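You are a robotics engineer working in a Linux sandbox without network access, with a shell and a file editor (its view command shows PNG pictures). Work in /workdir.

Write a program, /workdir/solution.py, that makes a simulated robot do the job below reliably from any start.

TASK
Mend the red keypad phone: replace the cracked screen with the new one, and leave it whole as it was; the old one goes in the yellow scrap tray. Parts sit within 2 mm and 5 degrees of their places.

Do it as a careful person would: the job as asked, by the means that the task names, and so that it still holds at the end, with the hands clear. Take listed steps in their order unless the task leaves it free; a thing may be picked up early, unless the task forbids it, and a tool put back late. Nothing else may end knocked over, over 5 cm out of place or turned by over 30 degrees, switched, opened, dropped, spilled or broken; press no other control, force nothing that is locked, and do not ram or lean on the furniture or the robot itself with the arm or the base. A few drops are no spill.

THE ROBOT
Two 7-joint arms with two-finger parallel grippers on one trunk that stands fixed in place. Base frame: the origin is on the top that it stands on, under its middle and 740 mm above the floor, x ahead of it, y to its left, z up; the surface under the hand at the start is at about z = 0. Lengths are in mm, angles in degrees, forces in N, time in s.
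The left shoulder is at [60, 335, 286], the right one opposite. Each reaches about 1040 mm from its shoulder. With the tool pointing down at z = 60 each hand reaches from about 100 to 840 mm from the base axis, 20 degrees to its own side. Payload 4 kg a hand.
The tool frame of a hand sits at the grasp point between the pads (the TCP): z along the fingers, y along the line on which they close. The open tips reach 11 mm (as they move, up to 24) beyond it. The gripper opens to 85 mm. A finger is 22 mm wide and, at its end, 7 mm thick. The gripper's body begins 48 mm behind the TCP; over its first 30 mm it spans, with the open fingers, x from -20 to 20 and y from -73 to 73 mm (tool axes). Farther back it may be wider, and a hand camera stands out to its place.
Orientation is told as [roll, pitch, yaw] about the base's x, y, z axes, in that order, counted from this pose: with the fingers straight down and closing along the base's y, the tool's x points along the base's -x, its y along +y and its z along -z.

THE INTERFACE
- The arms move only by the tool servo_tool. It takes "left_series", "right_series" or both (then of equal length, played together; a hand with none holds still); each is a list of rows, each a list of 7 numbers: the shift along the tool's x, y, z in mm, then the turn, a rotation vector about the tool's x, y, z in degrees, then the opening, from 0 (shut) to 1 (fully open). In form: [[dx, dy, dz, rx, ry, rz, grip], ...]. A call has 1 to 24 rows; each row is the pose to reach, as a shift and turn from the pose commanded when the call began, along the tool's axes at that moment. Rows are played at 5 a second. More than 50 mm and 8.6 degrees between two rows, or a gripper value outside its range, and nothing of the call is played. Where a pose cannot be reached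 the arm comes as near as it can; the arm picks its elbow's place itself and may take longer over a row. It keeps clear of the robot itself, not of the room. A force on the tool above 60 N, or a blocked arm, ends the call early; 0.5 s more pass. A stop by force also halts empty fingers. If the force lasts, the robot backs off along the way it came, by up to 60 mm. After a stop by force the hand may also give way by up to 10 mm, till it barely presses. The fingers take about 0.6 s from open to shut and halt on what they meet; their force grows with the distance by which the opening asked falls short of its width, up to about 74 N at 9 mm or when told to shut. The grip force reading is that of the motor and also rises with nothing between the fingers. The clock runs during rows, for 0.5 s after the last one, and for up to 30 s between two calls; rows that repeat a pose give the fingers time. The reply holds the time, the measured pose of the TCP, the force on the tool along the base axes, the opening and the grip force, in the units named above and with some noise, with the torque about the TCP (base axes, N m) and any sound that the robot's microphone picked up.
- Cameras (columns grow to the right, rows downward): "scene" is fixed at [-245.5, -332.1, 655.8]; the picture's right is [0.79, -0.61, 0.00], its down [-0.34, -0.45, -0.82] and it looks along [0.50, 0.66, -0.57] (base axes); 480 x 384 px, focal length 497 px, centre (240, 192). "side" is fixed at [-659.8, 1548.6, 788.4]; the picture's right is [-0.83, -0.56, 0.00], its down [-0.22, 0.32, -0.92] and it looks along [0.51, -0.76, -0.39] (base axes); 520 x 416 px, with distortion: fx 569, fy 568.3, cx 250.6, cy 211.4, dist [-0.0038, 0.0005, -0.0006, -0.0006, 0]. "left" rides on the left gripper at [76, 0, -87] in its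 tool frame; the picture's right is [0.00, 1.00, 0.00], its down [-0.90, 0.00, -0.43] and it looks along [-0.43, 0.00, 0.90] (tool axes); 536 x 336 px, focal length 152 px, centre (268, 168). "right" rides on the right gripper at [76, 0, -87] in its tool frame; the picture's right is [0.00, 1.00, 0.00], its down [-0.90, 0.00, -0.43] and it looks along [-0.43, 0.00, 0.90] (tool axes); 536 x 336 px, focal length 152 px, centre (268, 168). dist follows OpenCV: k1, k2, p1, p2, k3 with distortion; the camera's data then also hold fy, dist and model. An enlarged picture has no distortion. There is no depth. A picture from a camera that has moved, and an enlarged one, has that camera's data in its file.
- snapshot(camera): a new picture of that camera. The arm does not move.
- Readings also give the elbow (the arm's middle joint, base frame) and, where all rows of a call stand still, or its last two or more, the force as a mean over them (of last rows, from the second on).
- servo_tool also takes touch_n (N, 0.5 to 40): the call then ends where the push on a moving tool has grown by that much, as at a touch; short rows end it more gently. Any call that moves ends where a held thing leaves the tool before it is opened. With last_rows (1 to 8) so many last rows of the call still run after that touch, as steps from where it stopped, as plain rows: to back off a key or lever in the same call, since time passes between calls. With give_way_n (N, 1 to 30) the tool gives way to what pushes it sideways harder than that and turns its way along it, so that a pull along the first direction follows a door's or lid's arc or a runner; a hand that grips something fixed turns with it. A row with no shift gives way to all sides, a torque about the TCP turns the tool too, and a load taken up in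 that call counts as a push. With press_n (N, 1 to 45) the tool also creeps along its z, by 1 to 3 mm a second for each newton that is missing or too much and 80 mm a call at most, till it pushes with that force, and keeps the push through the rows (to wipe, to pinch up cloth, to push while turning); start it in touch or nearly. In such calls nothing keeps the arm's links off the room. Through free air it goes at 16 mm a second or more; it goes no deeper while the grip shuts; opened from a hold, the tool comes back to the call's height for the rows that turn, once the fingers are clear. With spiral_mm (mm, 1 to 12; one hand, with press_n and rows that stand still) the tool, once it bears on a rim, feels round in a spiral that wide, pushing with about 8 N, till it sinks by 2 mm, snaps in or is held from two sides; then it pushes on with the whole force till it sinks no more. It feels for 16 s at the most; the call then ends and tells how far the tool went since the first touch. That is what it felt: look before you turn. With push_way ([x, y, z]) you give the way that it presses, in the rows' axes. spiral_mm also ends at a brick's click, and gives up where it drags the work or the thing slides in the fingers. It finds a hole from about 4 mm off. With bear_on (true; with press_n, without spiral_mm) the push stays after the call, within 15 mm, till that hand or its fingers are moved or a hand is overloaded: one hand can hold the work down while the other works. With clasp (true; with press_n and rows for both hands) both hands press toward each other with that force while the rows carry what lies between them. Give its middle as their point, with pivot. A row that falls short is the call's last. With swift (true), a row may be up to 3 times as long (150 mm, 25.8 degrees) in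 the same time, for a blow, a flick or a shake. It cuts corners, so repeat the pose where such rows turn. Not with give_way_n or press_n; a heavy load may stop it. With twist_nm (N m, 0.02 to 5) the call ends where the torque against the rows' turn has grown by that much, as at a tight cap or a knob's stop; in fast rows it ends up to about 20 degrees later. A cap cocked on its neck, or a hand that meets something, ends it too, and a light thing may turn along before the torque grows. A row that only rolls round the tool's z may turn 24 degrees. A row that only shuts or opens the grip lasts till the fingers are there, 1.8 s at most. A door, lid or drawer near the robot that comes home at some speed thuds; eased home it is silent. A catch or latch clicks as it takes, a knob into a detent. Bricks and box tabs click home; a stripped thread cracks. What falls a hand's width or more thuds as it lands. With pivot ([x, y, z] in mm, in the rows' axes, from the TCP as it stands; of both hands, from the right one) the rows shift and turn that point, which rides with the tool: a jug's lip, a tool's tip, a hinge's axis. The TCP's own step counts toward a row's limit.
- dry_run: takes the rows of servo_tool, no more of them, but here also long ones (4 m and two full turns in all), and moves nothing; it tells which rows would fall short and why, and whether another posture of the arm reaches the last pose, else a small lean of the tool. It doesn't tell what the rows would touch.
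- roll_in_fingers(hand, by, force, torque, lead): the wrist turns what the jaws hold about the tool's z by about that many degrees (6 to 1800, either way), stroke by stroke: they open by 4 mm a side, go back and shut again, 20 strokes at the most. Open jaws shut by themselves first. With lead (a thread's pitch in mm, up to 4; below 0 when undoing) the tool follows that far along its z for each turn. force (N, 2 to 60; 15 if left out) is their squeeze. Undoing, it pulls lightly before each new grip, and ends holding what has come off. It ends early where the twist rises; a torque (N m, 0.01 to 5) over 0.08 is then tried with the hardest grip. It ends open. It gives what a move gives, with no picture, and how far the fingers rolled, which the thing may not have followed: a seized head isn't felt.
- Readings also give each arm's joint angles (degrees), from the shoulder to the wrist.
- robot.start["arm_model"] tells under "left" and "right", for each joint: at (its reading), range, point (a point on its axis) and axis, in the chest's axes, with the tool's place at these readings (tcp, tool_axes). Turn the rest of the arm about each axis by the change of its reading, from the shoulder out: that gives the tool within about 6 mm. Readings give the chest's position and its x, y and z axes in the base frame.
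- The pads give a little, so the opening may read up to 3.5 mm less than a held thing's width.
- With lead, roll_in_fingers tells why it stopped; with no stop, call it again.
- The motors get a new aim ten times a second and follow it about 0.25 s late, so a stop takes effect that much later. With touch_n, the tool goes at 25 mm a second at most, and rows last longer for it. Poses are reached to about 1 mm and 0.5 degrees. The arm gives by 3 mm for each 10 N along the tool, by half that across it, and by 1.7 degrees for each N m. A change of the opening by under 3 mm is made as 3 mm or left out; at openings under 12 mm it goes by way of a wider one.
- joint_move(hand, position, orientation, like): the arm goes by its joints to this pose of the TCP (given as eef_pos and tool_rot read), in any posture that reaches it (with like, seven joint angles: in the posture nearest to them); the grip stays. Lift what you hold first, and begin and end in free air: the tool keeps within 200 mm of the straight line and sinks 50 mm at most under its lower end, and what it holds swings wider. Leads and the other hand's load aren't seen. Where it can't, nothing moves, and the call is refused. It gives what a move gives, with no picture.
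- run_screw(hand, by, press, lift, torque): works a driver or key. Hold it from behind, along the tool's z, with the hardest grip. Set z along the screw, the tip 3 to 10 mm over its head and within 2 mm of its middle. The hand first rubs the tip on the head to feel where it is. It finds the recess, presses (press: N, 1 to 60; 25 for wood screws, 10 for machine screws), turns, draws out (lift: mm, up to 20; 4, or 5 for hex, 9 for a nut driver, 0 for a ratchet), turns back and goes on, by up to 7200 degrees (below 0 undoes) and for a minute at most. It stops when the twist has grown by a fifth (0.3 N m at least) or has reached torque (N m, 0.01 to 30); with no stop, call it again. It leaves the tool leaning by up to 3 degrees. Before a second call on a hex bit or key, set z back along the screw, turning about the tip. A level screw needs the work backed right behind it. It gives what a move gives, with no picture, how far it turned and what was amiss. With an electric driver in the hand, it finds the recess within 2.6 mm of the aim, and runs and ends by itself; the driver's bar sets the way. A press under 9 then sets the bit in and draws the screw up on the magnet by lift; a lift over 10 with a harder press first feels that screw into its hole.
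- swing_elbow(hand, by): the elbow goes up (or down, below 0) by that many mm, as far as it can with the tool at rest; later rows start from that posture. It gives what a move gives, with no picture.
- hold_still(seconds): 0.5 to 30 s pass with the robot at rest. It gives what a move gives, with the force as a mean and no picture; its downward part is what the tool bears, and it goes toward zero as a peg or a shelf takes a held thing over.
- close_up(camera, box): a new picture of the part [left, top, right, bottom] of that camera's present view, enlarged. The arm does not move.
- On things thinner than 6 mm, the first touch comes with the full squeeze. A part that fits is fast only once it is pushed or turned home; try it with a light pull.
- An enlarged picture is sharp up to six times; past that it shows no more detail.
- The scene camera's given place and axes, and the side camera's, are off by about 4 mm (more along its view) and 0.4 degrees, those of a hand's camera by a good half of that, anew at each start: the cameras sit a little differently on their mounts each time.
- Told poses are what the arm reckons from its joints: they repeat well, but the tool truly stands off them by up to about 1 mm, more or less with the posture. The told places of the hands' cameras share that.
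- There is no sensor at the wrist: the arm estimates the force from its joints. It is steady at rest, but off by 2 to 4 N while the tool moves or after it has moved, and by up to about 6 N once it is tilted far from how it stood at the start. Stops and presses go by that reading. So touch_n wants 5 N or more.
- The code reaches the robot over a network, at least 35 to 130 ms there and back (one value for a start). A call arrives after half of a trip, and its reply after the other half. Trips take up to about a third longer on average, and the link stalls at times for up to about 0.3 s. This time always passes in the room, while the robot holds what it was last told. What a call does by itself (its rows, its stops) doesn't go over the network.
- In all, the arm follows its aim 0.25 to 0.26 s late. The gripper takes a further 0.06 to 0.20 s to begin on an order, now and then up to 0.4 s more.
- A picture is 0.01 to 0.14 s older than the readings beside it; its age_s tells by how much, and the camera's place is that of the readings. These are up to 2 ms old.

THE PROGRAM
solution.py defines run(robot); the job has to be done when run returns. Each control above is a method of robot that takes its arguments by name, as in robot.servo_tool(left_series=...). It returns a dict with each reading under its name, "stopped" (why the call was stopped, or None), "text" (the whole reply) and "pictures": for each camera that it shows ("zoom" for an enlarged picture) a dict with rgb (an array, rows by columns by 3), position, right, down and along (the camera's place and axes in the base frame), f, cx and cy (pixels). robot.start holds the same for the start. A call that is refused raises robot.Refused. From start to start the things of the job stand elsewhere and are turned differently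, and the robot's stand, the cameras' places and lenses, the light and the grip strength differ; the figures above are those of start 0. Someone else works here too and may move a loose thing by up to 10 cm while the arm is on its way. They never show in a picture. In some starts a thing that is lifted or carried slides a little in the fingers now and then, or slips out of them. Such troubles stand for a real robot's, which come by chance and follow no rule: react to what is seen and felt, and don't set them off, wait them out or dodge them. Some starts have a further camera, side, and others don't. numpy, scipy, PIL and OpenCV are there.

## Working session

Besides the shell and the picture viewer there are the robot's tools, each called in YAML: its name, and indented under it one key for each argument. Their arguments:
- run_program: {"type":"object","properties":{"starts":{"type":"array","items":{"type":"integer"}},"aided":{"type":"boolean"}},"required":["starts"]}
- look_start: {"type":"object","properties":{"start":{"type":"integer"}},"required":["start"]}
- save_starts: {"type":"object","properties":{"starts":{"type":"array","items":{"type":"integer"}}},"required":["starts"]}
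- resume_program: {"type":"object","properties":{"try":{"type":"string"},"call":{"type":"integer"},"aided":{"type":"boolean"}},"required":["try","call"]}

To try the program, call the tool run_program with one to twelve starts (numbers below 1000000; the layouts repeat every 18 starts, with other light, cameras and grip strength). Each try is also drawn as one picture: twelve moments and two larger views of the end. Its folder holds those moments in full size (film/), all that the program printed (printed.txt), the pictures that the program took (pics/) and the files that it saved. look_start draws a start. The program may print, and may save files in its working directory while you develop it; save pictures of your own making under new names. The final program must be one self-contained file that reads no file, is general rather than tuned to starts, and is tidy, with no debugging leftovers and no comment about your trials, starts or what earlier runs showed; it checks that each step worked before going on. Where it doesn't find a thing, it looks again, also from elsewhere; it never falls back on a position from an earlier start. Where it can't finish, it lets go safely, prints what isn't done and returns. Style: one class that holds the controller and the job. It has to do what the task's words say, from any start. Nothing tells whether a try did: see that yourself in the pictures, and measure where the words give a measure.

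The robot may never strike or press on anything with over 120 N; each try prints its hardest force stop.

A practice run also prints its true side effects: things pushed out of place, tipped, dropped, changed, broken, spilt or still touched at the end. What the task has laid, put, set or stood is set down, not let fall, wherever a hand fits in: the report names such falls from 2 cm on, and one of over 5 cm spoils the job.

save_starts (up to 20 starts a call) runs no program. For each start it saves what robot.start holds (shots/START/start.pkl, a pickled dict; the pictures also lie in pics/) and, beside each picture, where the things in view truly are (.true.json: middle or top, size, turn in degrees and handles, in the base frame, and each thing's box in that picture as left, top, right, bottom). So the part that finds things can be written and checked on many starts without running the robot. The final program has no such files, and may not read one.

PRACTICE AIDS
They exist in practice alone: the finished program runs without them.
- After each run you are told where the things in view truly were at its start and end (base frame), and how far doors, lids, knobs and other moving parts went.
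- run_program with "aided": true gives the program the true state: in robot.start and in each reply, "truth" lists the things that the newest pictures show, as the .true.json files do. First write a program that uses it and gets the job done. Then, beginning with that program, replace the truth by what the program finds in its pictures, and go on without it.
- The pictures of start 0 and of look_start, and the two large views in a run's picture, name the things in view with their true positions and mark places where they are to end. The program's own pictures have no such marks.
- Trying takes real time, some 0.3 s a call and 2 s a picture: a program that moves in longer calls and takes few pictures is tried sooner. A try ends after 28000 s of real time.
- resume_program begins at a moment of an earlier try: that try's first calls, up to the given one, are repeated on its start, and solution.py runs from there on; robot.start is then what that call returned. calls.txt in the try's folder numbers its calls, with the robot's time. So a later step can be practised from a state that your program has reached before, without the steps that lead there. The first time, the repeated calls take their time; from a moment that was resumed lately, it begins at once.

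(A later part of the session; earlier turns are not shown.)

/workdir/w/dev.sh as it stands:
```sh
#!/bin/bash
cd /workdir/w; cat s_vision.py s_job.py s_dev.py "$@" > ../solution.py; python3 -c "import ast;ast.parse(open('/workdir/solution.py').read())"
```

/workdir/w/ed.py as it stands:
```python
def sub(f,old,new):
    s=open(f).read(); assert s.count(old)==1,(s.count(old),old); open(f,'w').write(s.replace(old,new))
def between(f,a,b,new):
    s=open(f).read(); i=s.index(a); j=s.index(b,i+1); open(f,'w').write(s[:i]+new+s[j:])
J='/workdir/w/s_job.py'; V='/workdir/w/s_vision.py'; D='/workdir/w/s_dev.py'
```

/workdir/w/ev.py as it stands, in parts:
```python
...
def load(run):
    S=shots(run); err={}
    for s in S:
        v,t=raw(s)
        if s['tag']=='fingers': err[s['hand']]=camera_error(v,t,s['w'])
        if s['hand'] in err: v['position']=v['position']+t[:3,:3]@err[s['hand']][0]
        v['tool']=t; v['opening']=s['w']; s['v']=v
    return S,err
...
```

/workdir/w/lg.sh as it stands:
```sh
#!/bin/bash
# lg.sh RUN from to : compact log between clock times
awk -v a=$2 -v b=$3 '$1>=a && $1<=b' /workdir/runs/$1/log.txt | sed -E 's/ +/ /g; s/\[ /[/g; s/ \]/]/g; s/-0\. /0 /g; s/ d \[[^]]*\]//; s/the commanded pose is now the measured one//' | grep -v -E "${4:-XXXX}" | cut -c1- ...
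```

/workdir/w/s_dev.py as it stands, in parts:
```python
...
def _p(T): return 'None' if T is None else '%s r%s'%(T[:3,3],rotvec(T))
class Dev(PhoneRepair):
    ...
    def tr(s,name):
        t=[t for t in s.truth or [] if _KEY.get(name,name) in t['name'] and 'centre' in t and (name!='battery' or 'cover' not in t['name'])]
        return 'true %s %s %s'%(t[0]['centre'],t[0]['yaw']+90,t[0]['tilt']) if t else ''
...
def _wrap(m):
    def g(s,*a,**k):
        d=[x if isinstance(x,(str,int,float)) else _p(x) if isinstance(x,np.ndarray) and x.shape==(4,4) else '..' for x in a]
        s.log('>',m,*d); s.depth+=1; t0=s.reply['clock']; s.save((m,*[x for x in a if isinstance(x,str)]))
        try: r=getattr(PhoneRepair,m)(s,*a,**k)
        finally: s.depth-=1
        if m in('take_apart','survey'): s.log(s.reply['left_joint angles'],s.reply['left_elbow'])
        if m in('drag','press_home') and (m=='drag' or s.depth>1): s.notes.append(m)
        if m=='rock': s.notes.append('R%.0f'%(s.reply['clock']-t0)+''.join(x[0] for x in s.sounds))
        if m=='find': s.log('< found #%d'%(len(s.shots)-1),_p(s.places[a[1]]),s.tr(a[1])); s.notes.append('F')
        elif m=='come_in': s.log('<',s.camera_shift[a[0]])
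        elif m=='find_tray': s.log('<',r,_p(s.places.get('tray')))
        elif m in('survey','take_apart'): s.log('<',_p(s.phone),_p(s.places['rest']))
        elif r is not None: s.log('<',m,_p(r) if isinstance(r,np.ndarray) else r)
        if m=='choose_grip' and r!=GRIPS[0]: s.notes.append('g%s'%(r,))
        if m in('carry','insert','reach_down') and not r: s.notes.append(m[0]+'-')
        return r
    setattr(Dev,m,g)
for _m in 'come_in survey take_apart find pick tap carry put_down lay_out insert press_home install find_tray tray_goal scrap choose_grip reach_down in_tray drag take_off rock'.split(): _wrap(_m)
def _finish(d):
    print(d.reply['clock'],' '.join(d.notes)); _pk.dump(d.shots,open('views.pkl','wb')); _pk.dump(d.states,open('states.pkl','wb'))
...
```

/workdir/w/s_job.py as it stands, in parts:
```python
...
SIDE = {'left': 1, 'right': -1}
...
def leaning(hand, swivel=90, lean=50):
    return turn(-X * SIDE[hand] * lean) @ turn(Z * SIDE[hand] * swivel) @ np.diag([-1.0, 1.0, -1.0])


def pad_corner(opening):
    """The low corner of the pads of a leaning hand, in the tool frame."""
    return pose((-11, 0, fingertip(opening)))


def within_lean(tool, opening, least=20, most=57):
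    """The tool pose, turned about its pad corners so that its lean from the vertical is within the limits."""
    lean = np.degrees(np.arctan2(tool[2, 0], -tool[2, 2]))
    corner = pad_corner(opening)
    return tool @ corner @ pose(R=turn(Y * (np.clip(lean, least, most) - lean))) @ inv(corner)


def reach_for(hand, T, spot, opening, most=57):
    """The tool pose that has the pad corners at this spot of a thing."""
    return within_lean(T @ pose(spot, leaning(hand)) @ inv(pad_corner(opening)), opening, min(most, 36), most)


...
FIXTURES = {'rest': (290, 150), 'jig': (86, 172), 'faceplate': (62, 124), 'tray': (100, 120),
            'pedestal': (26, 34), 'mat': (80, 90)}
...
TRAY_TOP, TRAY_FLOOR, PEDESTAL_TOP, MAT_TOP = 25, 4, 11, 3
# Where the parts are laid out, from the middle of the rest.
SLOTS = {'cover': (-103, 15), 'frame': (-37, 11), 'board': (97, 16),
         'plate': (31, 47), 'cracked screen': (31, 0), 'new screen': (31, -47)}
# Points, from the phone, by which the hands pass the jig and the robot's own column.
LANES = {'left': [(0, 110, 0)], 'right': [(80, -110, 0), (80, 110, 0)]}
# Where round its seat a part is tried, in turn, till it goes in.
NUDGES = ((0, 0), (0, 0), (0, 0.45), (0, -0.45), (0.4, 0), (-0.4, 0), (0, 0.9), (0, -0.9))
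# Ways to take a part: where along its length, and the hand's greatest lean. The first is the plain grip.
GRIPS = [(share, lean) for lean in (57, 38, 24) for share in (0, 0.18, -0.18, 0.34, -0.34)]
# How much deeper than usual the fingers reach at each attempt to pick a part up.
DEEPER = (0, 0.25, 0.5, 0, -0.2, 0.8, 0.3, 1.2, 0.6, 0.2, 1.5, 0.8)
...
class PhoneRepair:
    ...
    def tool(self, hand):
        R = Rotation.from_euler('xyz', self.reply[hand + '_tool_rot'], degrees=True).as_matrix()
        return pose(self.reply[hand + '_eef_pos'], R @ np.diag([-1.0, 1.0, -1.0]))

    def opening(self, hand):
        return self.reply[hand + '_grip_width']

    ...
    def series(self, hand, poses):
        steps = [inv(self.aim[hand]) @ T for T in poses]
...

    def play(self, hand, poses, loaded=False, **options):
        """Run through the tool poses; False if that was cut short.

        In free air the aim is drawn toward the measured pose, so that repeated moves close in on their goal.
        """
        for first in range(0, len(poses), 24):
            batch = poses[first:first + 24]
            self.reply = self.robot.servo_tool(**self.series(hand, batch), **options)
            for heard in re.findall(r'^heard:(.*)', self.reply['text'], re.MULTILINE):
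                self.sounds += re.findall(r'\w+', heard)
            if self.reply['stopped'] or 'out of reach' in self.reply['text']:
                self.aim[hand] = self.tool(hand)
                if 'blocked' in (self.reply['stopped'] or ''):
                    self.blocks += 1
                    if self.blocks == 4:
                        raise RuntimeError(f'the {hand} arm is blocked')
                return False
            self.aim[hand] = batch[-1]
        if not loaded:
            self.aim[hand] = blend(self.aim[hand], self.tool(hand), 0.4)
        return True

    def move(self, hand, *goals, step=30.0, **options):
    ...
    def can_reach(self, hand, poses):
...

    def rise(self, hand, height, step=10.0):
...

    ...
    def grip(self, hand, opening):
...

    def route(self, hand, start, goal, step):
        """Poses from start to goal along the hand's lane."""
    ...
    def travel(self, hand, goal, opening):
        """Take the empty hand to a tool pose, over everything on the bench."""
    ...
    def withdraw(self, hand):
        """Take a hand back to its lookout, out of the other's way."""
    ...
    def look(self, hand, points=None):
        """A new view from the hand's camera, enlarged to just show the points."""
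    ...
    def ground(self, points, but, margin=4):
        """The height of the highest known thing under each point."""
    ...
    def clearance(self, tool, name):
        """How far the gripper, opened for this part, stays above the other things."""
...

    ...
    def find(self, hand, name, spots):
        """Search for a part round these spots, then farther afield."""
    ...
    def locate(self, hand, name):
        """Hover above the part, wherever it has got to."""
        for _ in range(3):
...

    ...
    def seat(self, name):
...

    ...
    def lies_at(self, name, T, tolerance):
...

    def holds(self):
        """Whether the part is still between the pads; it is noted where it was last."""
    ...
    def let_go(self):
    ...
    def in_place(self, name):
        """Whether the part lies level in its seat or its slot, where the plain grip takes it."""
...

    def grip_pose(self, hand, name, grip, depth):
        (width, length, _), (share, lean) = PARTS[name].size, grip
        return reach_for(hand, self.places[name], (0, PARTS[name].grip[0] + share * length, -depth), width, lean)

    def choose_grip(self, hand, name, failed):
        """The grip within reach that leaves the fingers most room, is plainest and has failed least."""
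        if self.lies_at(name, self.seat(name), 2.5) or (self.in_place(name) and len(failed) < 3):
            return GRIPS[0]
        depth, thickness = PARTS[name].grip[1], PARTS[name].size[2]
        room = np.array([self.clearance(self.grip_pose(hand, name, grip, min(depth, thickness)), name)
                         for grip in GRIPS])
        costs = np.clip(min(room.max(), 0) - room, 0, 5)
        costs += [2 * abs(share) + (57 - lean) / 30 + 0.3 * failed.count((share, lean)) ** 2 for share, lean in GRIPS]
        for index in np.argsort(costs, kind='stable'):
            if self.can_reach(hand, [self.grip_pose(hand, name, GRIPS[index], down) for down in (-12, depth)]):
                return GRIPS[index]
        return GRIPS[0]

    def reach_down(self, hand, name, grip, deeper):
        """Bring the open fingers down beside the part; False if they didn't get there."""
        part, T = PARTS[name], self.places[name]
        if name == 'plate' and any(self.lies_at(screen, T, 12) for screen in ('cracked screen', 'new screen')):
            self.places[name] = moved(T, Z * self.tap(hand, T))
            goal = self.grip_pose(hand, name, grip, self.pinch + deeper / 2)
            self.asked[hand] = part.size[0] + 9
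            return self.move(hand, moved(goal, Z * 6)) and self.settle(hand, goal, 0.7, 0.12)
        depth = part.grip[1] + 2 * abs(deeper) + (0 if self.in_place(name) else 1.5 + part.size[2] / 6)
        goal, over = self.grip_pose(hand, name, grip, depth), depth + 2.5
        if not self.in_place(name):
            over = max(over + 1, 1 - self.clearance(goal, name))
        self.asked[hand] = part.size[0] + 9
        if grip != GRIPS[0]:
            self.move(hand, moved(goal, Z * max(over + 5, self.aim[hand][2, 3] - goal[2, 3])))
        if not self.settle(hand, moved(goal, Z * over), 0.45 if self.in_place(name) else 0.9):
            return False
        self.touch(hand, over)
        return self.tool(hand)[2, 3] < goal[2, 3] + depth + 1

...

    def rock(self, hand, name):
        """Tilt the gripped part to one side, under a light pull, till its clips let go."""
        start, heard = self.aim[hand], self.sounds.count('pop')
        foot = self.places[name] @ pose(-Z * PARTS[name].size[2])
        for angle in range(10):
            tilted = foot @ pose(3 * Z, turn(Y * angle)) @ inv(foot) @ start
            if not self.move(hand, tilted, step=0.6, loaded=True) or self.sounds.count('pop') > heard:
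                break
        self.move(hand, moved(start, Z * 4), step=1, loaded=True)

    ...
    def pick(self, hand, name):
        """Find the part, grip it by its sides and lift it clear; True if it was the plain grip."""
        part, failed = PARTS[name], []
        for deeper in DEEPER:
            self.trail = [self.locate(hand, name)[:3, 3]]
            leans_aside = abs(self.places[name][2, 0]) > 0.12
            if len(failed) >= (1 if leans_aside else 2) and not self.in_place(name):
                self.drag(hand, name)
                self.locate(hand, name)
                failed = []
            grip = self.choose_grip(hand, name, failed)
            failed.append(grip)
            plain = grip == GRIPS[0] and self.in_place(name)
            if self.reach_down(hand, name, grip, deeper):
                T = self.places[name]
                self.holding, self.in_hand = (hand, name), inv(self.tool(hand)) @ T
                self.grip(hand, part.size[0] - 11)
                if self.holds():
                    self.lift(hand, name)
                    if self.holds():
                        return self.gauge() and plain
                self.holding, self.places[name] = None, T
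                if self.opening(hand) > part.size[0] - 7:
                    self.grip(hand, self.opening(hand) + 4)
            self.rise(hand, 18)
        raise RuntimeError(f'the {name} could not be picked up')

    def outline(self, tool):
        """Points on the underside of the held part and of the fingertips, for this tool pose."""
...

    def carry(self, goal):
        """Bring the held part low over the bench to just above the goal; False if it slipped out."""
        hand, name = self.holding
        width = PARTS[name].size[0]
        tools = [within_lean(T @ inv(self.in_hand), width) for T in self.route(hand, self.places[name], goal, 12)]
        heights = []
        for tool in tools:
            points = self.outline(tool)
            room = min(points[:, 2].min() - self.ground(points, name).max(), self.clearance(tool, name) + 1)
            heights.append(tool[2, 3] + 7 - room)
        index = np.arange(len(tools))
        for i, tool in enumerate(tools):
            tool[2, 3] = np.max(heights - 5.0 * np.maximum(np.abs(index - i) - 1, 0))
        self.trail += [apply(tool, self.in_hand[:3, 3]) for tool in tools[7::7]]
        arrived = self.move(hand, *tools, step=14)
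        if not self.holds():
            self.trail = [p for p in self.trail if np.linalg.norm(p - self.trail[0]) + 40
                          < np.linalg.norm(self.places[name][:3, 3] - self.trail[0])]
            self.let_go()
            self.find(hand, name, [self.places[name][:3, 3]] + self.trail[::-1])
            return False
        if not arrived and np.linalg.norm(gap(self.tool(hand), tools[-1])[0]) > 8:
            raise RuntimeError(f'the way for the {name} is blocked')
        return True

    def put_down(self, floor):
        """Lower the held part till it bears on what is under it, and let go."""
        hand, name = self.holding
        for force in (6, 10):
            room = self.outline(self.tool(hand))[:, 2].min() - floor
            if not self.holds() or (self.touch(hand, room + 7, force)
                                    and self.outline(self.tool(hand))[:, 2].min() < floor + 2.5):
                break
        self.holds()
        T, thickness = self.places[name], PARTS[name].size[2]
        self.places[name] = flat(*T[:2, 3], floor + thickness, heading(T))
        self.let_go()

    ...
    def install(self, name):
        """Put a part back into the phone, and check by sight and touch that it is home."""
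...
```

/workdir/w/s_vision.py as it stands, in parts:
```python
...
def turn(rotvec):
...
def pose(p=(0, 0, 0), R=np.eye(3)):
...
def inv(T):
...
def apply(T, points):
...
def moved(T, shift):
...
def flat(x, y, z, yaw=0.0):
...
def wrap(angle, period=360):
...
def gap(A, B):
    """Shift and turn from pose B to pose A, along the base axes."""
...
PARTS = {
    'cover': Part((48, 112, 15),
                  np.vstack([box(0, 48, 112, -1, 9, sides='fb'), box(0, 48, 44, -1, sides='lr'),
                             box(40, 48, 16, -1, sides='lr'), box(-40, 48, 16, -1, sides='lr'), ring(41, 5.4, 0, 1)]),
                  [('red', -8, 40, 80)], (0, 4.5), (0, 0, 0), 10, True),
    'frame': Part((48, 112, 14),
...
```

```bash
cd /workdir/w; python3 - <<'E'
from ed import *
sub(J,"""# Where the parts are laid out, from the middle of the rest.
SLOTS = {'cover': (-103, 15), 'frame': (-37, 11), 'board': (97, 16),
         'plate': (31, 47), 'cracked screen'""","""RIB_PITCH = 15
# Where the parts are laid out, from the middle of the rest; the thin ones with their middles between two ribs.
SLOTS = {'cover': (-103, 15), 'frame': (-37, 11), 'board': (97, 22.5),
         'plate': (31, 52.5), 'cracked screen'""")
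sub(J,"""    def choose_grip(self, hand, name, failed):""",'''    def on_rib(self, name, share):
        """How squarely a pad corner would stand on a rib, where it can't get below a thin part: 0 to 1."""
        width, length, thickness = PARTS[name].size
        corners = [(side * width / 2, share * length, 0) for side in (-1, 1)]
        corners = apply(inv(self.places['rest']) @ self.places[name], corners)
        if thickness > 2 or (np.abs(corners[:, :2]) > np.divide(FIXTURES['rest'], 2)).any():
            return 0.0
        return 1 - np.abs(wrap(corners[:, 1], RIB_PITCH)).min() / (RIB_PITCH / 2)

    def choose_grip(self, hand, name, failed):''')
sub(J,"""        costs += [2 * abs(share) + (57 - lean) / 30 + 0.3 * failed.count((share, lean)) ** 2 for share, lean in GRIPS]
""","""        costs += [2 * abs(share) + (57 - lean) / 30 + self.on_rib(name, share) + 0.3 * failed.count((share, lean)) ** 2
                  for share, lean in GRIPS]
""")
E
sed -n '466,500p' ../runs/051_start1002/calls.txt | tr '\n' ';' | sed 's/ s / /g; s/servo_tool/mv/g'
python3 - <<'E'
import pickle,base64
S=pickle.load(open('/workdir/runs/052_start1002/states.pkl','rb'))
s=[x for x in S if x[1][0]=='install'][-1]
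open('/workdir/w/x_1002.py','w').write(f'''
import base64 as _b
def run(robot):
    d=Dev(robot); st=_pk.loads(_b.b64decode({base64.b64encode(s[2])!r})); st.pop('aim'); d.__dict__.update(st); d.asked['left']=85; d.slots=dict(SLOTS)
    for n in ('plate','board','frame','cover'): d.places[n]=d.seat(n)
    try: trial(d)
    except Exception: print(_tb.format_exc()[-300:])
    _finish(d)
''')
E
cat > x_t.py <<'E'

def trial(d):
    d.find('left','cover',[d.phone[:3,3]]); T=d.locate('left','cover'); print(_p(T),d.tr('cover'),d.tool('left')[:3,3])
    for g in GRIPS:
        print(g,[int(d.can_reach('left',[d.grip_pose('left','cover',g,x)])) for x in (-12,4.5)],'%.1f'%d.clearance(d.grip_pose('left','cover',g,4.5),'cover'),end='; ')
    print()
    for y in (0,20,38,50):
        p=apply(T,(0,y,0)); print(y,p,[int(d.can_reach('left',[reach_for('left',flat(*p,h),(0,0,0),0,l)])) for h in (0,-25,25) for l in (57,24)])
    r=d.robot.dry_run(**d.series('left',[d.grip_pose('left','cover',GRIPS[3],4.5)])); print(r['text'][:400])
E
./dev.sh x_1002.py x_t.py
```

```text
466 548.0 dry_run;467 548.1 dry_run;468 548.1 dry_run;469 548.2 dry_run;470 549.0 mv;471 549.9 mv;472 550.9 mv;473 551.0 close_up;474 552.3 mv;475 555.7 mv;476 556.6 mv;477 557.9 mv;478 558.0 close_up;479 558.1 dry_run;480 558.2 dry_run;481 558.2 dry_run;482 558.3 dry_run;483 558.4 dry_run;484 558.5 dry_run;485 558.5 dry_run;486 558.6 dry_run;487 558.7 dry_run;488 558.7 dry_run;489 558.8 dry_run;490 558.9 dry_run;491 559.0 dry_run;492 559.0 dry_run;493 559.1 dry_run;494 559.9 mv;495 561.5 mv;496 562.4 mv;497 562.5 close_up;498 563.8 mv;499 567.2 mv;500 568.1 mv;
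```

resume_program:
  try: "051_start1002"
  call: 432
  aided: true

```text
start 1002: the program ran to its end; ended at 552 s after 64 calls; force stops 0; side effects: none; picture: runs/054_start1002/film.png
truly, at the start (base frame, mm): new screen middle [212.0, 149.0, 13.0], turned -101.0 degrees; red faceplate middle [175.0, 340.0, 19.0], turned -90.0 degrees; inner frame middle [175.0, 340.0, 24.0], turned -90.0 degrees; red battery cover middle [175.0, 340.0, 24.0], turned -90.0 degrees; yellow scrap tray top [80.0, 155.0, 4.0], turned -90.0 degrees; keypad phone leaflet middle [434.0, 349.0, 133.0], turned -84.0 degrees; screen rest middle [207.0, 150.0, 6.0], turned -101.0 degrees; ribbed rest middle [155.0, 540.0, 6.0], turned -90.0 degrees; yellow scrap tray middle [80.0, 155.0, 13.0], turned -90.0 degrees
truly, at the end (base frame, mm): keypad battery middle [175.0, 321.0, 28.0], turned -90.0 degrees; red faceplate middle [175.0, 340.0, 19.0], turned -90.0 degrees; inner frame middle [175.0, 340.0, 24.0], turned -90.0 degrees; red battery cover middle [145.0, 336.0, 25.0], turned -80.0 degrees; cracked screen middle [74.0, 157.0, 6.0], turned -55.0 degrees; yellow scrap tray top [80.0, 155.0, 4.0], turned -90.0 degrees; screen rest middle [207.0, 150.0, 6.0], turned -101.0 degrees; ribbed rest middle [156.0, 539.0, 6.0], turned -90.0 degrees; yellow scrap tray middle [80.0, 155.0, 13.0], turned -90.0 degrees; keypad phone leaflet middle [434.0, 349.0, 133.0], turned -84.0 degrees
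[140.91 333.48  30.84] r[ -4.95 -37.64  11.97] true [145.0, 336.0, 25.0] 10.0 37 [155.8 370.5  91.8]
(0, 57) [0, 0] 4.5; (0.18, 57) [0, 0] 1.5; (-0.18, 57) [0, 0] 7.4; (0.34, 57) [0, 0] -1.1; (-0.34, 57) [0, 0] 10.0; (0, 38) [0, 0] 6.0; (0.18, 38) [0, 0] 3.0; (-0.18, 38) [0, 0] 8.9; (0.34, 38) [0, 0] 0.4; (-0.34, 38) [0, 0] 11.5; (0, 24) [0, 0] 6.2; (0.18, 24) [0, 0] 3.3; (-0.18, 24) [0, 0] 9.2; (0.34, 24) [0, 0] 0.7; (-0.34, 24) [0, 0] 11.8; 
0 [140.91 333.48  30.84] [0, 0, 0, 0, 0, 0]
20 [137.61 352.99  27.94] [0, 0, 0, 0, 0, 0]
38 [134.63 370.55  25.32] [0, 0, 0, 0, 0, 0]
50 [132.64 382.26  23.57] [0, 0, 1, 0, 0, 0]
left hand would fall short: row 1 (row 1: the arm would meet the robot's body; short by 64.0 mm and 27.0 degrees; no clear posture reaches the last pose from here; it does with the tool turned by [-12.0, -3.0, -9.0] degrees about the base axes)
547.5 F !reach !reach
```

```bash
cd /workdir/w; cat > x_t.py <<'E'

def trial(d):
    T=pose([140.91,333.48,30.84],turn([-4.95,-37.64,11.97])); d.places['cover']=T
    d.travel('left',reach_for('left',flat(165,400,70),(0,0,0),58),58)
    for share in (0.34,0.43):
      for lean in (50,58,66,74):
        o=[]
        for roll,yaw in ((0,0),(0,-12),(12,0),(12,-12),(20,0),(20,-20)):
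            def P(x): return within_lean(T@pose((0,share*112,-x),turn(Z*yaw)@turn(Y*roll)@leaning('left'))@inv(pad_corner(48)),48,lean,lean)
            o.append('%d%d/%.0f'%(*[int(d.can_reach('left',[P(x)])) for x in (-12,4.5)],d.clearance(P(4.5),'cover')))
        print(share,lean,*o)
    d.withdraw('left')
    d.travel('right',reach_for('right',flat(190,240,70),(0,0,0),58),58)
    for share in (0,-0.18,-0.34,-0.43):
        o=[]
        for lean in (24,38,50,58,66):
            def P(x): return within_lean(T@pose((0,share*112,-x),leaning('right'))@inv(pad_corner(48)),48,lean,lean)
            o.append('%d%d/%.0f'%(*[int(d.can_reach('right',[P(x)])) for x in (-12,4.5)],d.clearance(P(4.5),'cover')))
        print('R',share,*o)
E
./dev.sh x_1002.py x_t.py
```

```text
(no output)
```

resume_program:
  try: "051_start1002"
  call: 432
  aided: true

```text
start 1002: the program ran to its end; ended at 553 s after 142 calls; force stops 0; side effects: none; picture: runs/055_start1002/film.png
truly, at the start (base frame, mm): new screen middle [212.0, 149.0, 13.0], turned -101.0 degrees; red faceplate middle [175.0, 340.0, 19.0], turned -90.0 degrees; inner frame middle [175.0, 340.0, 24.0], turned -90.0 degrees; red battery cover middle [175.0, 340.0, 24.0], turned -90.0 degrees; yellow scrap tray top [80.0, 155.0, 4.0], turned -90.0 degrees; keypad phone leaflet middle [434.0, 349.0, 133.0], turned -84.0 degrees; screen rest middle [207.0, 150.0, 6.0], turned -101.0 degrees; ribbed rest middle [155.0, 540.0, 6.0], turned -90.0 degrees; yellow scrap tray middle [80.0, 155.0, 13.0], turned -90.0 degrees
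truly, at the end (base frame, mm): keypad battery middle [175.0, 321.0, 28.0], turned -90.0 degrees; red faceplate middle [175.0, 340.0, 19.0], turned -90.0 degrees; inner frame middle [175.0, 340.0, 24.0], turned -90.0 degrees; red battery cover middle [145.0, 336.0, 25.0], turned -80.0 degrees; cracked screen middle [74.0, 157.0, 6.0], turned -55.0 degrees; yellow scrap tray top [80.0, 155.0, 4.0], turned -90.0 degrees; screen rest middle [207.0, 150.0, 6.0], turned -101.0 degrees; yellow scrap tray middle [80.0, 155.0, 13.0], turned -90.0 degrees; ribbed rest middle [156.0, 539.0, 6.0], turned -90.0 degrees; keypad phone leaflet middle [434.0, 349.0, 133.0], turned -84.0 degrees
0.34 50 00/0 00/-1 00/1 00/2 00/-2 00/-2
0.34 58 00/-2 01/-5 00/1 00/1 00/-3 00/-2
0.34 66 00/-8 01/-16 00/1 00/-4 00/-3 00/-2
0.34 74 00/-21 01/-26 00/-10 01/-16 00/-4 01/-10
0.43 50 00/-1 01/-2 00/-0 01/0 00/-4 01/-3
0.43 58 01/-3 01/-11 00/-0 01/-0 00/-4 01/-4
0.43 66 01/-13 01/-20 00/-1 01/-9 00/-4 01/-4
0.43 74 01/-25 01/-30 01/-14 01/-20 00/-8 11/-12
R 0 00/6 00/6 00/6 00/-7 00/-19
R -0.18 00/9 00/9 00/-4 00/-13 00/-22
R -0.34 00/12 00/12 00/-1 00/-10 00/-20
R -0.43 00/13 00/13 00/-1 00/-9 00/-18
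550.4
```

```bash
cd /workdir/w; python3 - <<'E'
from ed import *
sub(J,"""# Ways to take a part: where along its length, and the hand's greatest lean. The first is the plain grip.
GRIPS = [(share, lean) for lean in (57, 38, 24) for share in (0, 0.18, -0.18, 0.34, -0.34)]
""","""# Ways to take a part: where along its length, the hand's greatest lean, and how far the hand is twisted away
# from the robot's column. The first is the plain grip.
GRIPS = ([(share, lean, 0) for lean in (57, 38, 24) for share in (0, 0.18, -0.18, 0.34, -0.34)]
         + [(share, 57, twist) for twist in (12, 20) for share in (0.34, 0.43)])
""")
sub(J,"""LANES = {'left': [(0, 110, 0)],""","""LANES = {'left': [(12, 14, 0), (12, 40, 0), (6, 110, 0)],""")
sub(J,"""    def grip_pose(self, hand, name, grip, depth):
        (width, length, _), (share, lean) = PARTS[name].size, grip
        return reach_for(hand, self.places[name], (0, PARTS[name].grip[0] + share * length, -depth), width, lean)
""",'''    def gripped(self, name, grip):
        """The pose into which the closing fingers turn the part."""
        share, _, twist = grip
        spot = Y * share * PARTS[name].size[1]
        return self.places[name] @ pose(spot, turn((0, twist, -twist))) @ pose(-spot)

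    def grip_pose(self, hand, name, grip, depth):
        (width, length, _), (share, lean, _) = PARTS[name].size, grip
        return reach_for(hand, self.gripped(name, grip), (0, PARTS[name].grip[0] + share * length, -depth), width, lean)
''')
sub(J,"""        costs += [2 * abs(share) + (57 - lean) / 30 + self.on_rib(name, share) + 0.3 * failed.count((share, lean)) ** 2
                  for share, lean in GRIPS]
        for index in np.argsort(costs, kind='stable'):
            if self.can_reach(hand, [self.grip_pose(hand, name, GRIPS[index], down) for down in (-12, depth)]):
""","""        costs += [2 * abs(share) + (57 - lean) / 30 + twist / 2 + self.on_rib(name, share) for share, lean, twist in GRIPS]
        costs += [0.3 * failed.count(grip) ** 2 for grip in GRIPS]
        for index in np.argsort(costs, kind='stable'):
            goal = self.grip_pose(hand, name, GRIPS[index], depth)
            if self.can_reach(hand, [moved(goal, Z * 12), goal]):
""")
sub(J,"""                self.holding, self.in_hand = (hand, name), inv(self.tool(hand)) @ T
""","""                self.holding, self.in_hand = (hand, name), inv(self.tool(hand)) @ self.gripped(name, grip)
""")
between(J,"    def carry(self, goal):","    def put_down",'''    def low_route(self, goal):
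        """Tool poses that take the held part low over the bench to just above the goal."""
        hand, name = self.holding
        width = PARTS[name].size[0]
        tools = [within_lean(T @ inv(self.in_hand), width) for T in self.route(hand, self.places[name], goal, 12)]
        heights = []
        for tool in tools:
            points = self.outline(tool)
            room = min(points[:, 2].min() - self.ground(points, name).max(), self.clearance(tool, name) + 1)
            heights.append(tool[2, 3] + 7 - room)
        index = np.arange(len(tools))
        for i, tool in enumerate(tools):
            tool[2, 3] = np.max(heights - 5.0 * np.maximum(np.abs(index - i) - 1, 0))
        return tools

    def carry(self, goal):
        """Bring the held part to just above the goal; False if it slipped out."""
        hand, name = self.holding
        for _ in range(2):
            tools = self.low_route(goal)
            self.trail += [apply(tool, self.in_hand[:3, 3]) for tool in tools[7::7]]
            arrived = self.move(hand, *tools, step=14)
            if not self.holds():
                self.trail = [p for p in self.trail if np.linalg.norm(p - self.trail[0]) + 40
                              < np.linalg.norm(self.places[name][:3, 3] - self.trail[0])]
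                self.let_go()
                self.find(hand, name, [self.places[name][:3, 3]] + self.trail[::-1])
                return False
            if arrived or np.linalg.norm(gap(self.tool(hand), tools[-1])[0]) < 8:
                return True
        raise RuntimeError(f'the way for the {name} is blocked')

''')
E
cat > x_t.py <<'E'

def trial(d):
    d.find('left','cover',[d.phone[:3,3]]); d.install('cover')
E
./dev.sh x_1002.py x_t.py
```

```text
(no output)
```

resume_program:
  try: "051_start1002"
  call: 432
  aided: true

```text
start 1002: the program ran to its end; ended at 589 s after 118 calls; force stops 0; side effects: none; picture: runs/056_start1002/film.png
truly, at the start (base frame, mm): new screen middle [212.0, 149.0, 13.0], turned -101.0 degrees; red faceplate middle [175.0, 340.0, 19.0], turned -90.0 degrees; inner frame middle [175.0, 340.0, 24.0], turned -90.0 degrees; red battery cover middle [175.0, 340.0, 24.0], turned -90.0 degrees; yellow scrap tray top [80.0, 155.0, 4.0], turned -90.0 degrees; keypad phone leaflet middle [434.0, 349.0, 133.0], turned -84.0 degrees; screen rest middle [207.0, 150.0, 6.0], turned -101.0 degrees; ribbed rest middle [155.0, 540.0, 6.0], turned -90.0 degrees; yellow scrap tray middle [80.0, 155.0, 13.0], turned -90.0 degrees
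truly, at the end (base frame, mm): keypad battery middle [175.0, 321.0, 28.0], turned -90.0 degrees; inner frame middle [175.0, 340.0, 24.0], turned -90.0 degrees; red battery cover middle [145.0, 336.0, 25.0], turned -80.0 degrees; cracked screen middle [74.0, 157.0, 6.0], turned -55.0 degrees; yellow scrap tray top [80.0, 155.0, 4.0], turned -90.0 degrees; screen rest middle [207.0, 150.0, 6.0], turned -101.0 degrees; ribbed rest middle [156.0, 539.0, 6.0], turned -90.0 degrees; yellow scrap tray middle [80.0, 155.0, 13.0], turned -90.0 degrees; keypad phone leaflet middle [434.0, 349.0, 133.0], turned -84.0 degrees
[1:], **options)
           ~~~~~~~~~^^^^^^^^^^^^^^^^^^^^^^^^^^^^
  File "solution.py", line 1199, in play
    ok=super().play(hand,poses,loaded,**o); t=s.reply['text']
  File "solution.py", line 502, in play
    raise RuntimeError(f'the {hand} arm is blocked')
RuntimeError: the left arm is blocked

589.4 F !reach !reach r- !reach !reach drag !the arm was blocked (a !reach r- !reach !reach drag !the arm was blocked (a !reach r- !reach !reach drag !the arm was blocked (a !reach r- !reach !reach drag
```

```bash
cd /workdir/w; r=$(ls ../runs | tail -1); ./lg.sh $r 0 9999 'choose_grip left|> find' | cut -c1-150 | head -40
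```

```text
 538.4 < found #0 [139.93 332.88 29.9] r[-4.32 -36.43 12.11] true [145.0, 336.0, 25.0] 10.0 37
 538.4 > install cover
 538.4 > pick left cover
 543.1 !! left ["left hand out of reach, approached as far as the arm can: row 5 (row 5: the arm would meet the robot's body; short by 9.0 mm and 5.0 
 543.1 measure #1 cover [140.98 333.43 31.34] r[-4.39 -37.58 11.85] free 0.96 dz 0.1 true [145.0, 336.0, 25.0] 10.0 37 w 58.0
 543.1 < choose_grip (0, 57, 0)
 543.1 > reach_down left cover .. 0
 545.4 !! left ["left hand out of reach, approached as far as the arm can: row 1 (row 1: the arm would meet the robot's body; short by 7.0 mm and 4.0 
 545.4 settle [25.05 29.21 37.91] [1.12 23.71 -7.78] 2s
 545.4 < reach_down False
 547.3 !! left ["left hand out of reach, approached as far as the arm can: row 2 (row 2: the arm would meet the robot's body; short by 10.0 mm and 5.0
 547.3 measure #2 cover [140.93 333.3 31.43] r[-4.48 -37.61 11.83] free 0.96 dz -0.0 true [145.0, 336.0, 25.0] 10.0 37 w 58.0
 547.3 > drag left cover
 548.8 !! left ["left hand out of reach, approached as far as the arm can: row 1 (row 1: the arm would meet the robot's body; short by 4.0 mm and 1.0 
 552.1 touch 20.0 False [0.2 -0.1 -19.6] [-0.1 0.02 -0.]
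 554.5 !! left stopped in row 3 (left hand): the arm was blocked (arm near the robot's body); the commanded pose is now the m ["left hand out of reach
 554.5 measure #3 cover [140.94 333.22 31.4] r[-4.49 -37.66 11.83] free 0.97 dz 0.1 true [145.0, 336.0, 25.0] 10.0 37 w 58.5
 554.5 < choose_grip (0, 57, 0)
 554.5 > reach_down left cover .. 0.25
 556.8 !! left ["left hand out of reach, approached as far as the arm can: row 1 (row 1: the arm would meet the robot's body; short by 8.0 mm and 3.0 
 556.8 settle [24.1 29.75 50.85] [1.1 23.77 -7.8] 2s
 556.8 < reach_down False
 559.3 !! left ["left hand out of reach, approached as far as the arm can: row 2 (row 2: the arm would meet the robot's body; short by 10.0 mm and 4.0
 559.3 measure #4 cover [140.55 332.92 31.25] r[-4.8 -37.67 12.] free 0.97 dz -0.0 true [145.0, 336.0, 25.0] 10.0 37 w 58.5
 559.3 > drag left cover
 560.7 !! left ["left hand out of reach, approached as far as the arm can: row 1 (row 1: the arm would meet the robot's body; short by 4.0 mm and 1.0 
 564.1 touch 20.0 False [0.3 -0.2 -19.8] [-0.11 -0.04 0.08]
 566.6 !! left stopped in row 2 (left hand): the arm was blocked (arm near the robot's body); the commanded pose is now the m [] [154.5 370.7 117.2] g
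 566.6 measure #5 cover [140.83 333.06 31.27] r[-4.74 -37.69 11.94] free 0.95 dz -0.0 true [145.0, 336.0, 25.0] 10.0 37 w 58.5
 566.6 < choose_grip (0, 57, 0)
 566.6 > reach_down left cover .. 0.5
 568.9 !! left ["left hand out of reach, approached as far as the arm can: row 1 (row 1: the arm would meet the robot's body; short by 8.0 mm and 3.0 
 568.9 settle [23.12 29.6 63.67] [1.04 23.76 -7.93] 2s
 568.9 < reach_down False
 570.8 !! left ["left hand out of reach, approached as far as the arm can: row 2 (row 2: the arm would meet the robot's body; short by 11.0 mm and 4.0
 570.8 measure #6 cover [140.43 332.92 31.3] r[-4.8 -37.78 11.97] free 0.95 dz -0.0 true [145.0, 336.0, 25.0] 10.0 37 w 58.5
 570.8 > drag left cover
 572.2 !! left ["left hand out of reach, approached as far as the arm can: row 1 (row 1: the arm would meet the robot's body; short by 4.0 mm and 1.0 
 575.6 touch 20.0 False [-0.7 -0.4 -20.1] [-0.11 -0.04 0.08]
 578.1 !! left stopped in row 2 (left hand): the arm was blocked (arm near the robot's body); the commanded pose is now the m [] [154. 370.7 129.4] go
```

```bash
cd /workdir/w; python3 - <<'E'
from ed import *
between(J,"# Ways to take a part:","# How much deeper","""# Ways to take a part: where along its length, and the hand's greatest lean. The first is the plain grip.
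GRIPS = [(share, lean) for lean in (57, 38, 24) for share in (0, 0.18, -0.18, 0.34, -0.34)]
""")
between(J,"    def gripped(self","    def on_rib",'''    def grip_pose(self, hand, name, grip, depth):
        (width, length, _), (share, lean) = PARTS[name].size, grip
        return reach_for(hand, self.places[name], (0, PARTS[name].grip[0] + share * length, -depth), width, lean)

''')
between(J,"    def choose_grip(self","    def reach_down",'''    def choose_grip(self, hand, name, failed):
        """The grip that leaves the fingers most room, is plainest and has failed least; None if none is in reach."""
        if self.lies_at(name, self.seat(name), 2.5) or (self.in_place(name) and len(failed) < 2):
            return GRIPS[0]
        depth, thickness = PARTS[name].grip[1], PARTS[name].size[2]
        room = np.array([self.clearance(self.grip_pose(hand, name, grip, min(depth, thickness)), name)
                         for grip in GRIPS])
        costs = np.clip(min(room.max(), 0) - room, 0, 5)
        costs += [2 * abs(share) + (57 - lean) / 30 + self.on_rib(name, share) for share, lean in GRIPS]
        costs += [0.3 * failed.count(grip) ** 2 for grip in GRIPS]
        for index in np.argsort(costs, kind='stable'):
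            goal = self.grip_pose(hand, name, GRIPS[index], depth)
            if self.can_reach(hand, [moved(goal, Z * 12), goal]):
                return GRIPS[index]
        return None

''')
sub(J,"inv(self.tool(hand)) @ self.gripped(name, grip)","inv(self.tool(hand)) @ T")
sub(J,"""            grip = self.choose_grip(hand, name, failed)
            failed.append(grip)
""","""            grip = self.choose_grip(hand, name, failed)
            if grip is None:
                self.tow(hand, name)
                continue
            failed.append(grip)
""")
sub(J,"    def rock(self",'''    def tow(self, hand, name):
        """Pull a part that lies too near the robot's column out by its end, with the hand twisted away from it."""
        T, (width, length, thickness) = self.places[name], PARTS[name].size
        end, way = Y * SIDE[hand] * (length / 2 - 8), np.array([12, 60 * SIDE[hand], 6])
        for twist in (12, 20, 30):
            twisted = T @ pose(end, turn((0, twist, -twist * SIDE[hand])))
            goal = reach_for(hand, twisted, (0, 0, -min(thickness + 1, 7)), width)
            if self.can_reach(hand, [moved(goal, way), goal]):
                break
        self.travel(hand, moved(goal, way + Z * 10), width + 18)
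        self.move(hand, moved(goal, way / 2), goal, step=3, loaded=True, touch_n=10)
        self.grip(hand, width - 11)
        self.move(hand, moved(self.aim[hand], way), step=4, loaded=True, touch_n=15)
        self.grip(hand, width + 18)
        self.places[name] = moved(T, way * (1, 1, 0))
        self.rise(hand, 18)

    def rock(self''')
sub(D,"in_tray drag take_off","in_tray drag tow take_off")
sub(D,"if m in('drag','press_home') and (m=='drag' or s.depth>1)","if m in('drag','tow','press_home') and (m!='press_home' or s.depth>1)")
E
./dev.sh x_1002.py x_t.py
```

```text
(no output)
```

resume_program:
  try: "051_start1002"
  call: 432
  aided: true

```text
start 1002: the program ran to its end; ended at 943 s after 428 calls; force stops 0; side effects: none; picture: runs/057_start1002/film.png
truly, at the start (base frame, mm): new screen middle [212.0, 149.0, 13.0], turned -101.0 degrees; red faceplate middle [175.0, 340.0, 19.0], turned -90.0 degrees; inner frame middle [175.0, 340.0, 24.0], turned -90.0 degrees; red battery cover middle [175.0, 340.0, 24.0], turned -90.0 degrees; yellow scrap tray top [80.0, 155.0, 4.0], turned -90.0 degrees; keypad phone leaflet middle [434.0, 349.0, 133.0], turned -84.0 degrees; screen rest middle [207.0, 150.0, 6.0], turned -101.0 degrees; ribbed rest middle [155.0, 540.0, 6.0], turned -90.0 degrees; yellow scrap tray middle [80.0, 155.0, 13.0], turned -90.0 degrees
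truly, at the end (base frame, mm): keypad battery middle [175.0, 321.0, 28.0], turned -90.0 degrees; inner frame middle [175.0, 340.0, 24.0], turned -90.0 degrees; red battery cover middle [152.0, 328.0, 25.0], turned -77.0 degrees; cracked screen middle [74.0, 157.0, 6.0], turned -55.0 degrees; yellow scrap tray top [80.0, 155.0, 4.0], turned -90.0 degrees; ribbed rest middle [156.0, 539.0, 6.0], turned -90.0 degrees; screen rest middle [207.0, 150.0, 6.0], turned -101.0 degrees; yellow scrap tray middle [80.0, 155.0, 13.0], turned -90.0 degrees; keypad phone leaflet middle [434.0, 349.0, 133.0], turned -84.0 degrees
  ~~~~~~~~~^^^^^^^^^^^^^^
  File "solution.py", line 1241, in g
    try: r=getattr(PhoneRepair,m)(s,*a,**k)
           ~~~~~~~~~~~~~~~~~~~~~~^^^^^^^^^^
  File "solution.py", line 866, in pick
    raise RuntimeError(f'the {name} could not be picked up')
RuntimeError: the cover could not be picked up

942.6 F !reach gNone tow F !reach !reach !reach gNone !reach tow !reach F !reach !reach !reach gNone !reach tow !reach F !reach !reach F !reach !reach !reach gNone !reach tow !reach F !reach !reach !reach gNone !reach tow !reach F !reach !reach !reach gNone !reach tow !reach F !reach !reach !reach gNone !reach tow !reach F !reach !reach gNone !reach tow !reach F !reach !reach gNone tow !reach F !reach !reach !reach gNone !reach tow !reach F !reach !reach !reach !reach F !reach gNone tow !reach F !reach !reach F !reach !reach gNone tow
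```

```bash
cd /workdir/w; r=$(ls ../runs | tail -1); ./lg.sh $r 0 9999 'choose_grip left|> find|settle|reach_down left' | sed 's/hand out of reach, approached as far as the arm can//' | cut -c1-140 | head -24
```

```text
 538.4 < found #0 [143.16 333.85 34.03] r[-4.79 -30.56 11.76] true [145.0, 336.0, 25.0] 10.0 37
 538.4 > install cover
 538.4 > pick left cover
 542.3 !! left ["left : row 5 (row 5: the arm would meet the robot's body; short by 10.0 mm and 5.0 degrees)"] [155.9 3
 542.3 measure #1 cover [140.92 333.44 30.92] r[-4.96 -37.58 11.94] free 0.94 dz 0.0 true [145.0, 336.0, 25.0] 10.0 37 w 58.0
 542.3 > tow left cover
 559.6 measure #2 cover None free 0.06 dz 4.2 d None true [151.0, 327.0, 30.0] 20.0 42 w 58.0
 563.3 < found #3 [147.65 321.56 26.92] r[-14.73 -30.29 25.63] true [151.0, 327.0, 30.0] 20.0 42
 567.5 !! left ['left : row 6 (row 6: joint 4 at its end (1 is at the shoulder); short by 9.0 mm and 2.0 degrees)'] [18
 567.5 measure #4 cover [148.19 329.52 45.05] r[-9.57 -37.02 24.62] free 0.96 dz 5.0 true [151.0, 327.0, 30.0] 20.0 42 w 58.0
 568.9 !! left ['left : row 2 (row 2: joint 4 at its end (1 is at the shoulder); short by 10.0 mm and 4.0 degrees)'] [1
 568.9 measure #5 cover [145.66 336.6 52.5] r[-11.26 -42.19 26.38] free 0.89 dz 1.6 true [151.0, 327.0, 30.0] 20.0 42 w 58.0
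 570.0 !! left ["left : row 2 (row 2: the arm would meet the robot's body; short by 10.0 mm and 4.0 degrees)"] [184.1 3
 570.0 measure #6 cover [145.02 338.93 55.14] r[-11.74 -43.99 27.02] free 0.89 dz 0.1 true [151.0, 327.0, 30.0] 20.0 42 w 58.0
 570.0 > tow left cover
 578.3 !! left ["left : row 21 (row 21: the arm would meet the robot's body; short by 4.0 mm and 0.0 degrees)"] [126.9 
 588.2 !! left ["left : row 11 (row 11: the arm would meet the robot's body; short by 10.0 mm and 4.0 degrees)"] [143.8
 588.2 measure #7 cover None free 0.01 dz -0.6 d None true [151.0, 327.0, 30.0] 20.0 42 w 58.0
 592.3 < found #8 [147.22 322.14 27.3] r[-14.3 -30.73 25.6] true [151.0, 327.0, 30.0] 20.0 42
 600.2 !! left ['left : row 6 (row 6: joint 4 at its end (1 is at the shoulder); short by 5.0 mm and 1.0 degrees)'] [18
 600.2 measure #9 cover [147.77 330.28 43.41] r[-9.78 -36.88 24.5] free 0.98 dz 5.6 true [151.0, 327.0, 30.0] 20.0 42 w 58.0
 601.3 !! left ["left : row 2 (row 2: the arm would meet the robot's body; short by 11.0 mm and 4.0 degrees)"] [186.2 3
 601.3 measure #10 cover [146.01 335.55 50.55] r[-11.04 -41.13 25.91] free 0.97 dz 0.2 true [151.0, 327.0, 30.0] 20.0 42 w 58.0
 602.4 !! left ["left : row 2 (row 2: the arm would meet the robot's body; short by 10.0 mm and 4.0 degrees)"] [186.2 3
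```

```bash
cd /workdir/w; python3 - <<'E'
from ed import *
between(J,"    def tow(self","    def rock(self",'''    def tow(self, hand, name):
        """Pull a part that lies too near the robot's column out by its end, with the hand twisted away from it."""
        T, (width, length, thickness) = self.places[name], PARTS[name].size
        out = Y * SIDE[hand]
        for twist in (6, 12, 18, 24):
            end = T @ pose(out * (length / 2 - 8) - Z * min(thickness + 1, 6), turn((0, twist, -twist * SIDE[hand])))
            goal = within_lean(reach_for(hand, end, (0, 0, 0), width), width, 54)
            before = moved(goal, T[:3, :3] @ (out * 22 + Z * 4))
            if self.can_reach(hand, [before, goal]):
                break
        self.travel(hand, moved(before, out * 35 + (10, 0, 25)), width + 14)
        self.move(hand, before, before, goal, step=4, loaded=True, touch_n=10)
        self.grip(hand, width - 11)
        self.move(hand, moved(self.aim[hand], out * 60 + (12, 0, 6)), step=4, loaded=True, touch_n=15)
        self.grip(hand, width + 14)
        self.places[name] = moved(T, out * 60)
        self.rise(hand, 18)

''')
E
cat > x_t.py <<'E'

def trial(d):
    d.find('left','cover',[d.phone[:3,3]]); d.locate('left','cover')
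    g=d.grip
    def grip(h,o):
        a=d.tool(h)@pad_corner(48); d.look(h); print('before',o,a[:3,3],d.reply['left_ft_force'],d.tr('cover')); r=g(h,o); print('  w',d.opening(h)); return r
    d.grip=grip; d.tow('left','cover'); d.look('left'); print(d.tr('cover'))
E
./dev.sh x_1002.py x_t.py
```

```text
(no output)
```

resume_program:
  try: "051_start1002"
  call: 432
  aided: true

```text
start 1002: the program ran to its end; ended at 553 s after 17 calls; force stops 0; side effects: kp cover is still touched; picture: runs/058_start1002/film.png
truly, at the start (base frame, mm): new screen middle [212.0, 149.0, 13.0], turned -101.0 degrees; red faceplate middle [175.0, 340.0, 19.0], turned -90.0 degrees; inner frame middle [175.0, 340.0, 24.0], turned -90.0 degrees; red battery cover middle [175.0, 340.0, 24.0], turned -90.0 degrees; yellow scrap tray top [80.0, 155.0, 4.0], turned -90.0 degrees; keypad phone leaflet middle [434.0, 349.0, 133.0], turned -84.0 degrees; screen rest middle [207.0, 150.0, 6.0], turned -101.0 degrees; ribbed rest middle [155.0, 540.0, 6.0], turned -90.0 degrees; yellow scrap tray middle [80.0, 155.0, 13.0], turned -90.0 degrees
truly, at the end (base frame, mm): keypad battery middle [175.0, 321.0, 28.0], turned -90.0 degrees; red faceplate middle [175.0, 340.0, 19.0], turned -90.0 degrees; inner frame middle [175.0, 340.0, 24.0], turned -90.0 degrees; red battery cover middle [161.0, 323.0, 35.0], turned -31.0 degrees; cracked screen middle [74.0, 157.0, 6.0], turned -55.0 degrees; yellow scrap tray top [80.0, 155.0, 4.0], turned -90.0 degrees; ribbed rest middle [156.0, 539.0, 6.0], turned -90.0 degrees; screen rest middle [207.0, 150.0, 6.0], turned -101.0 degrees; yellow scrap tray middle [80.0, 155.0, 13.0], turned -90.0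 degrees; keypad phone leaflet middle [434.0, 349.0, 133.0], turned -84.0 degrees
before 37 [136.34 380.07  20.99] [-1.2, 0.7, -0.3] true [145.0, 336.0, 25.0] 10.0 37
  w 47.9
before 62 [137.27 384.16  21.16] [-0.6, -2.0, 0.2] true [161.0, 323.0, 35.0] 59.0 31
  w 62.1
true [161.0, 323.0, 35.0] 59.0 31
553.1 F !reach !the held thing left th !reach tow
```

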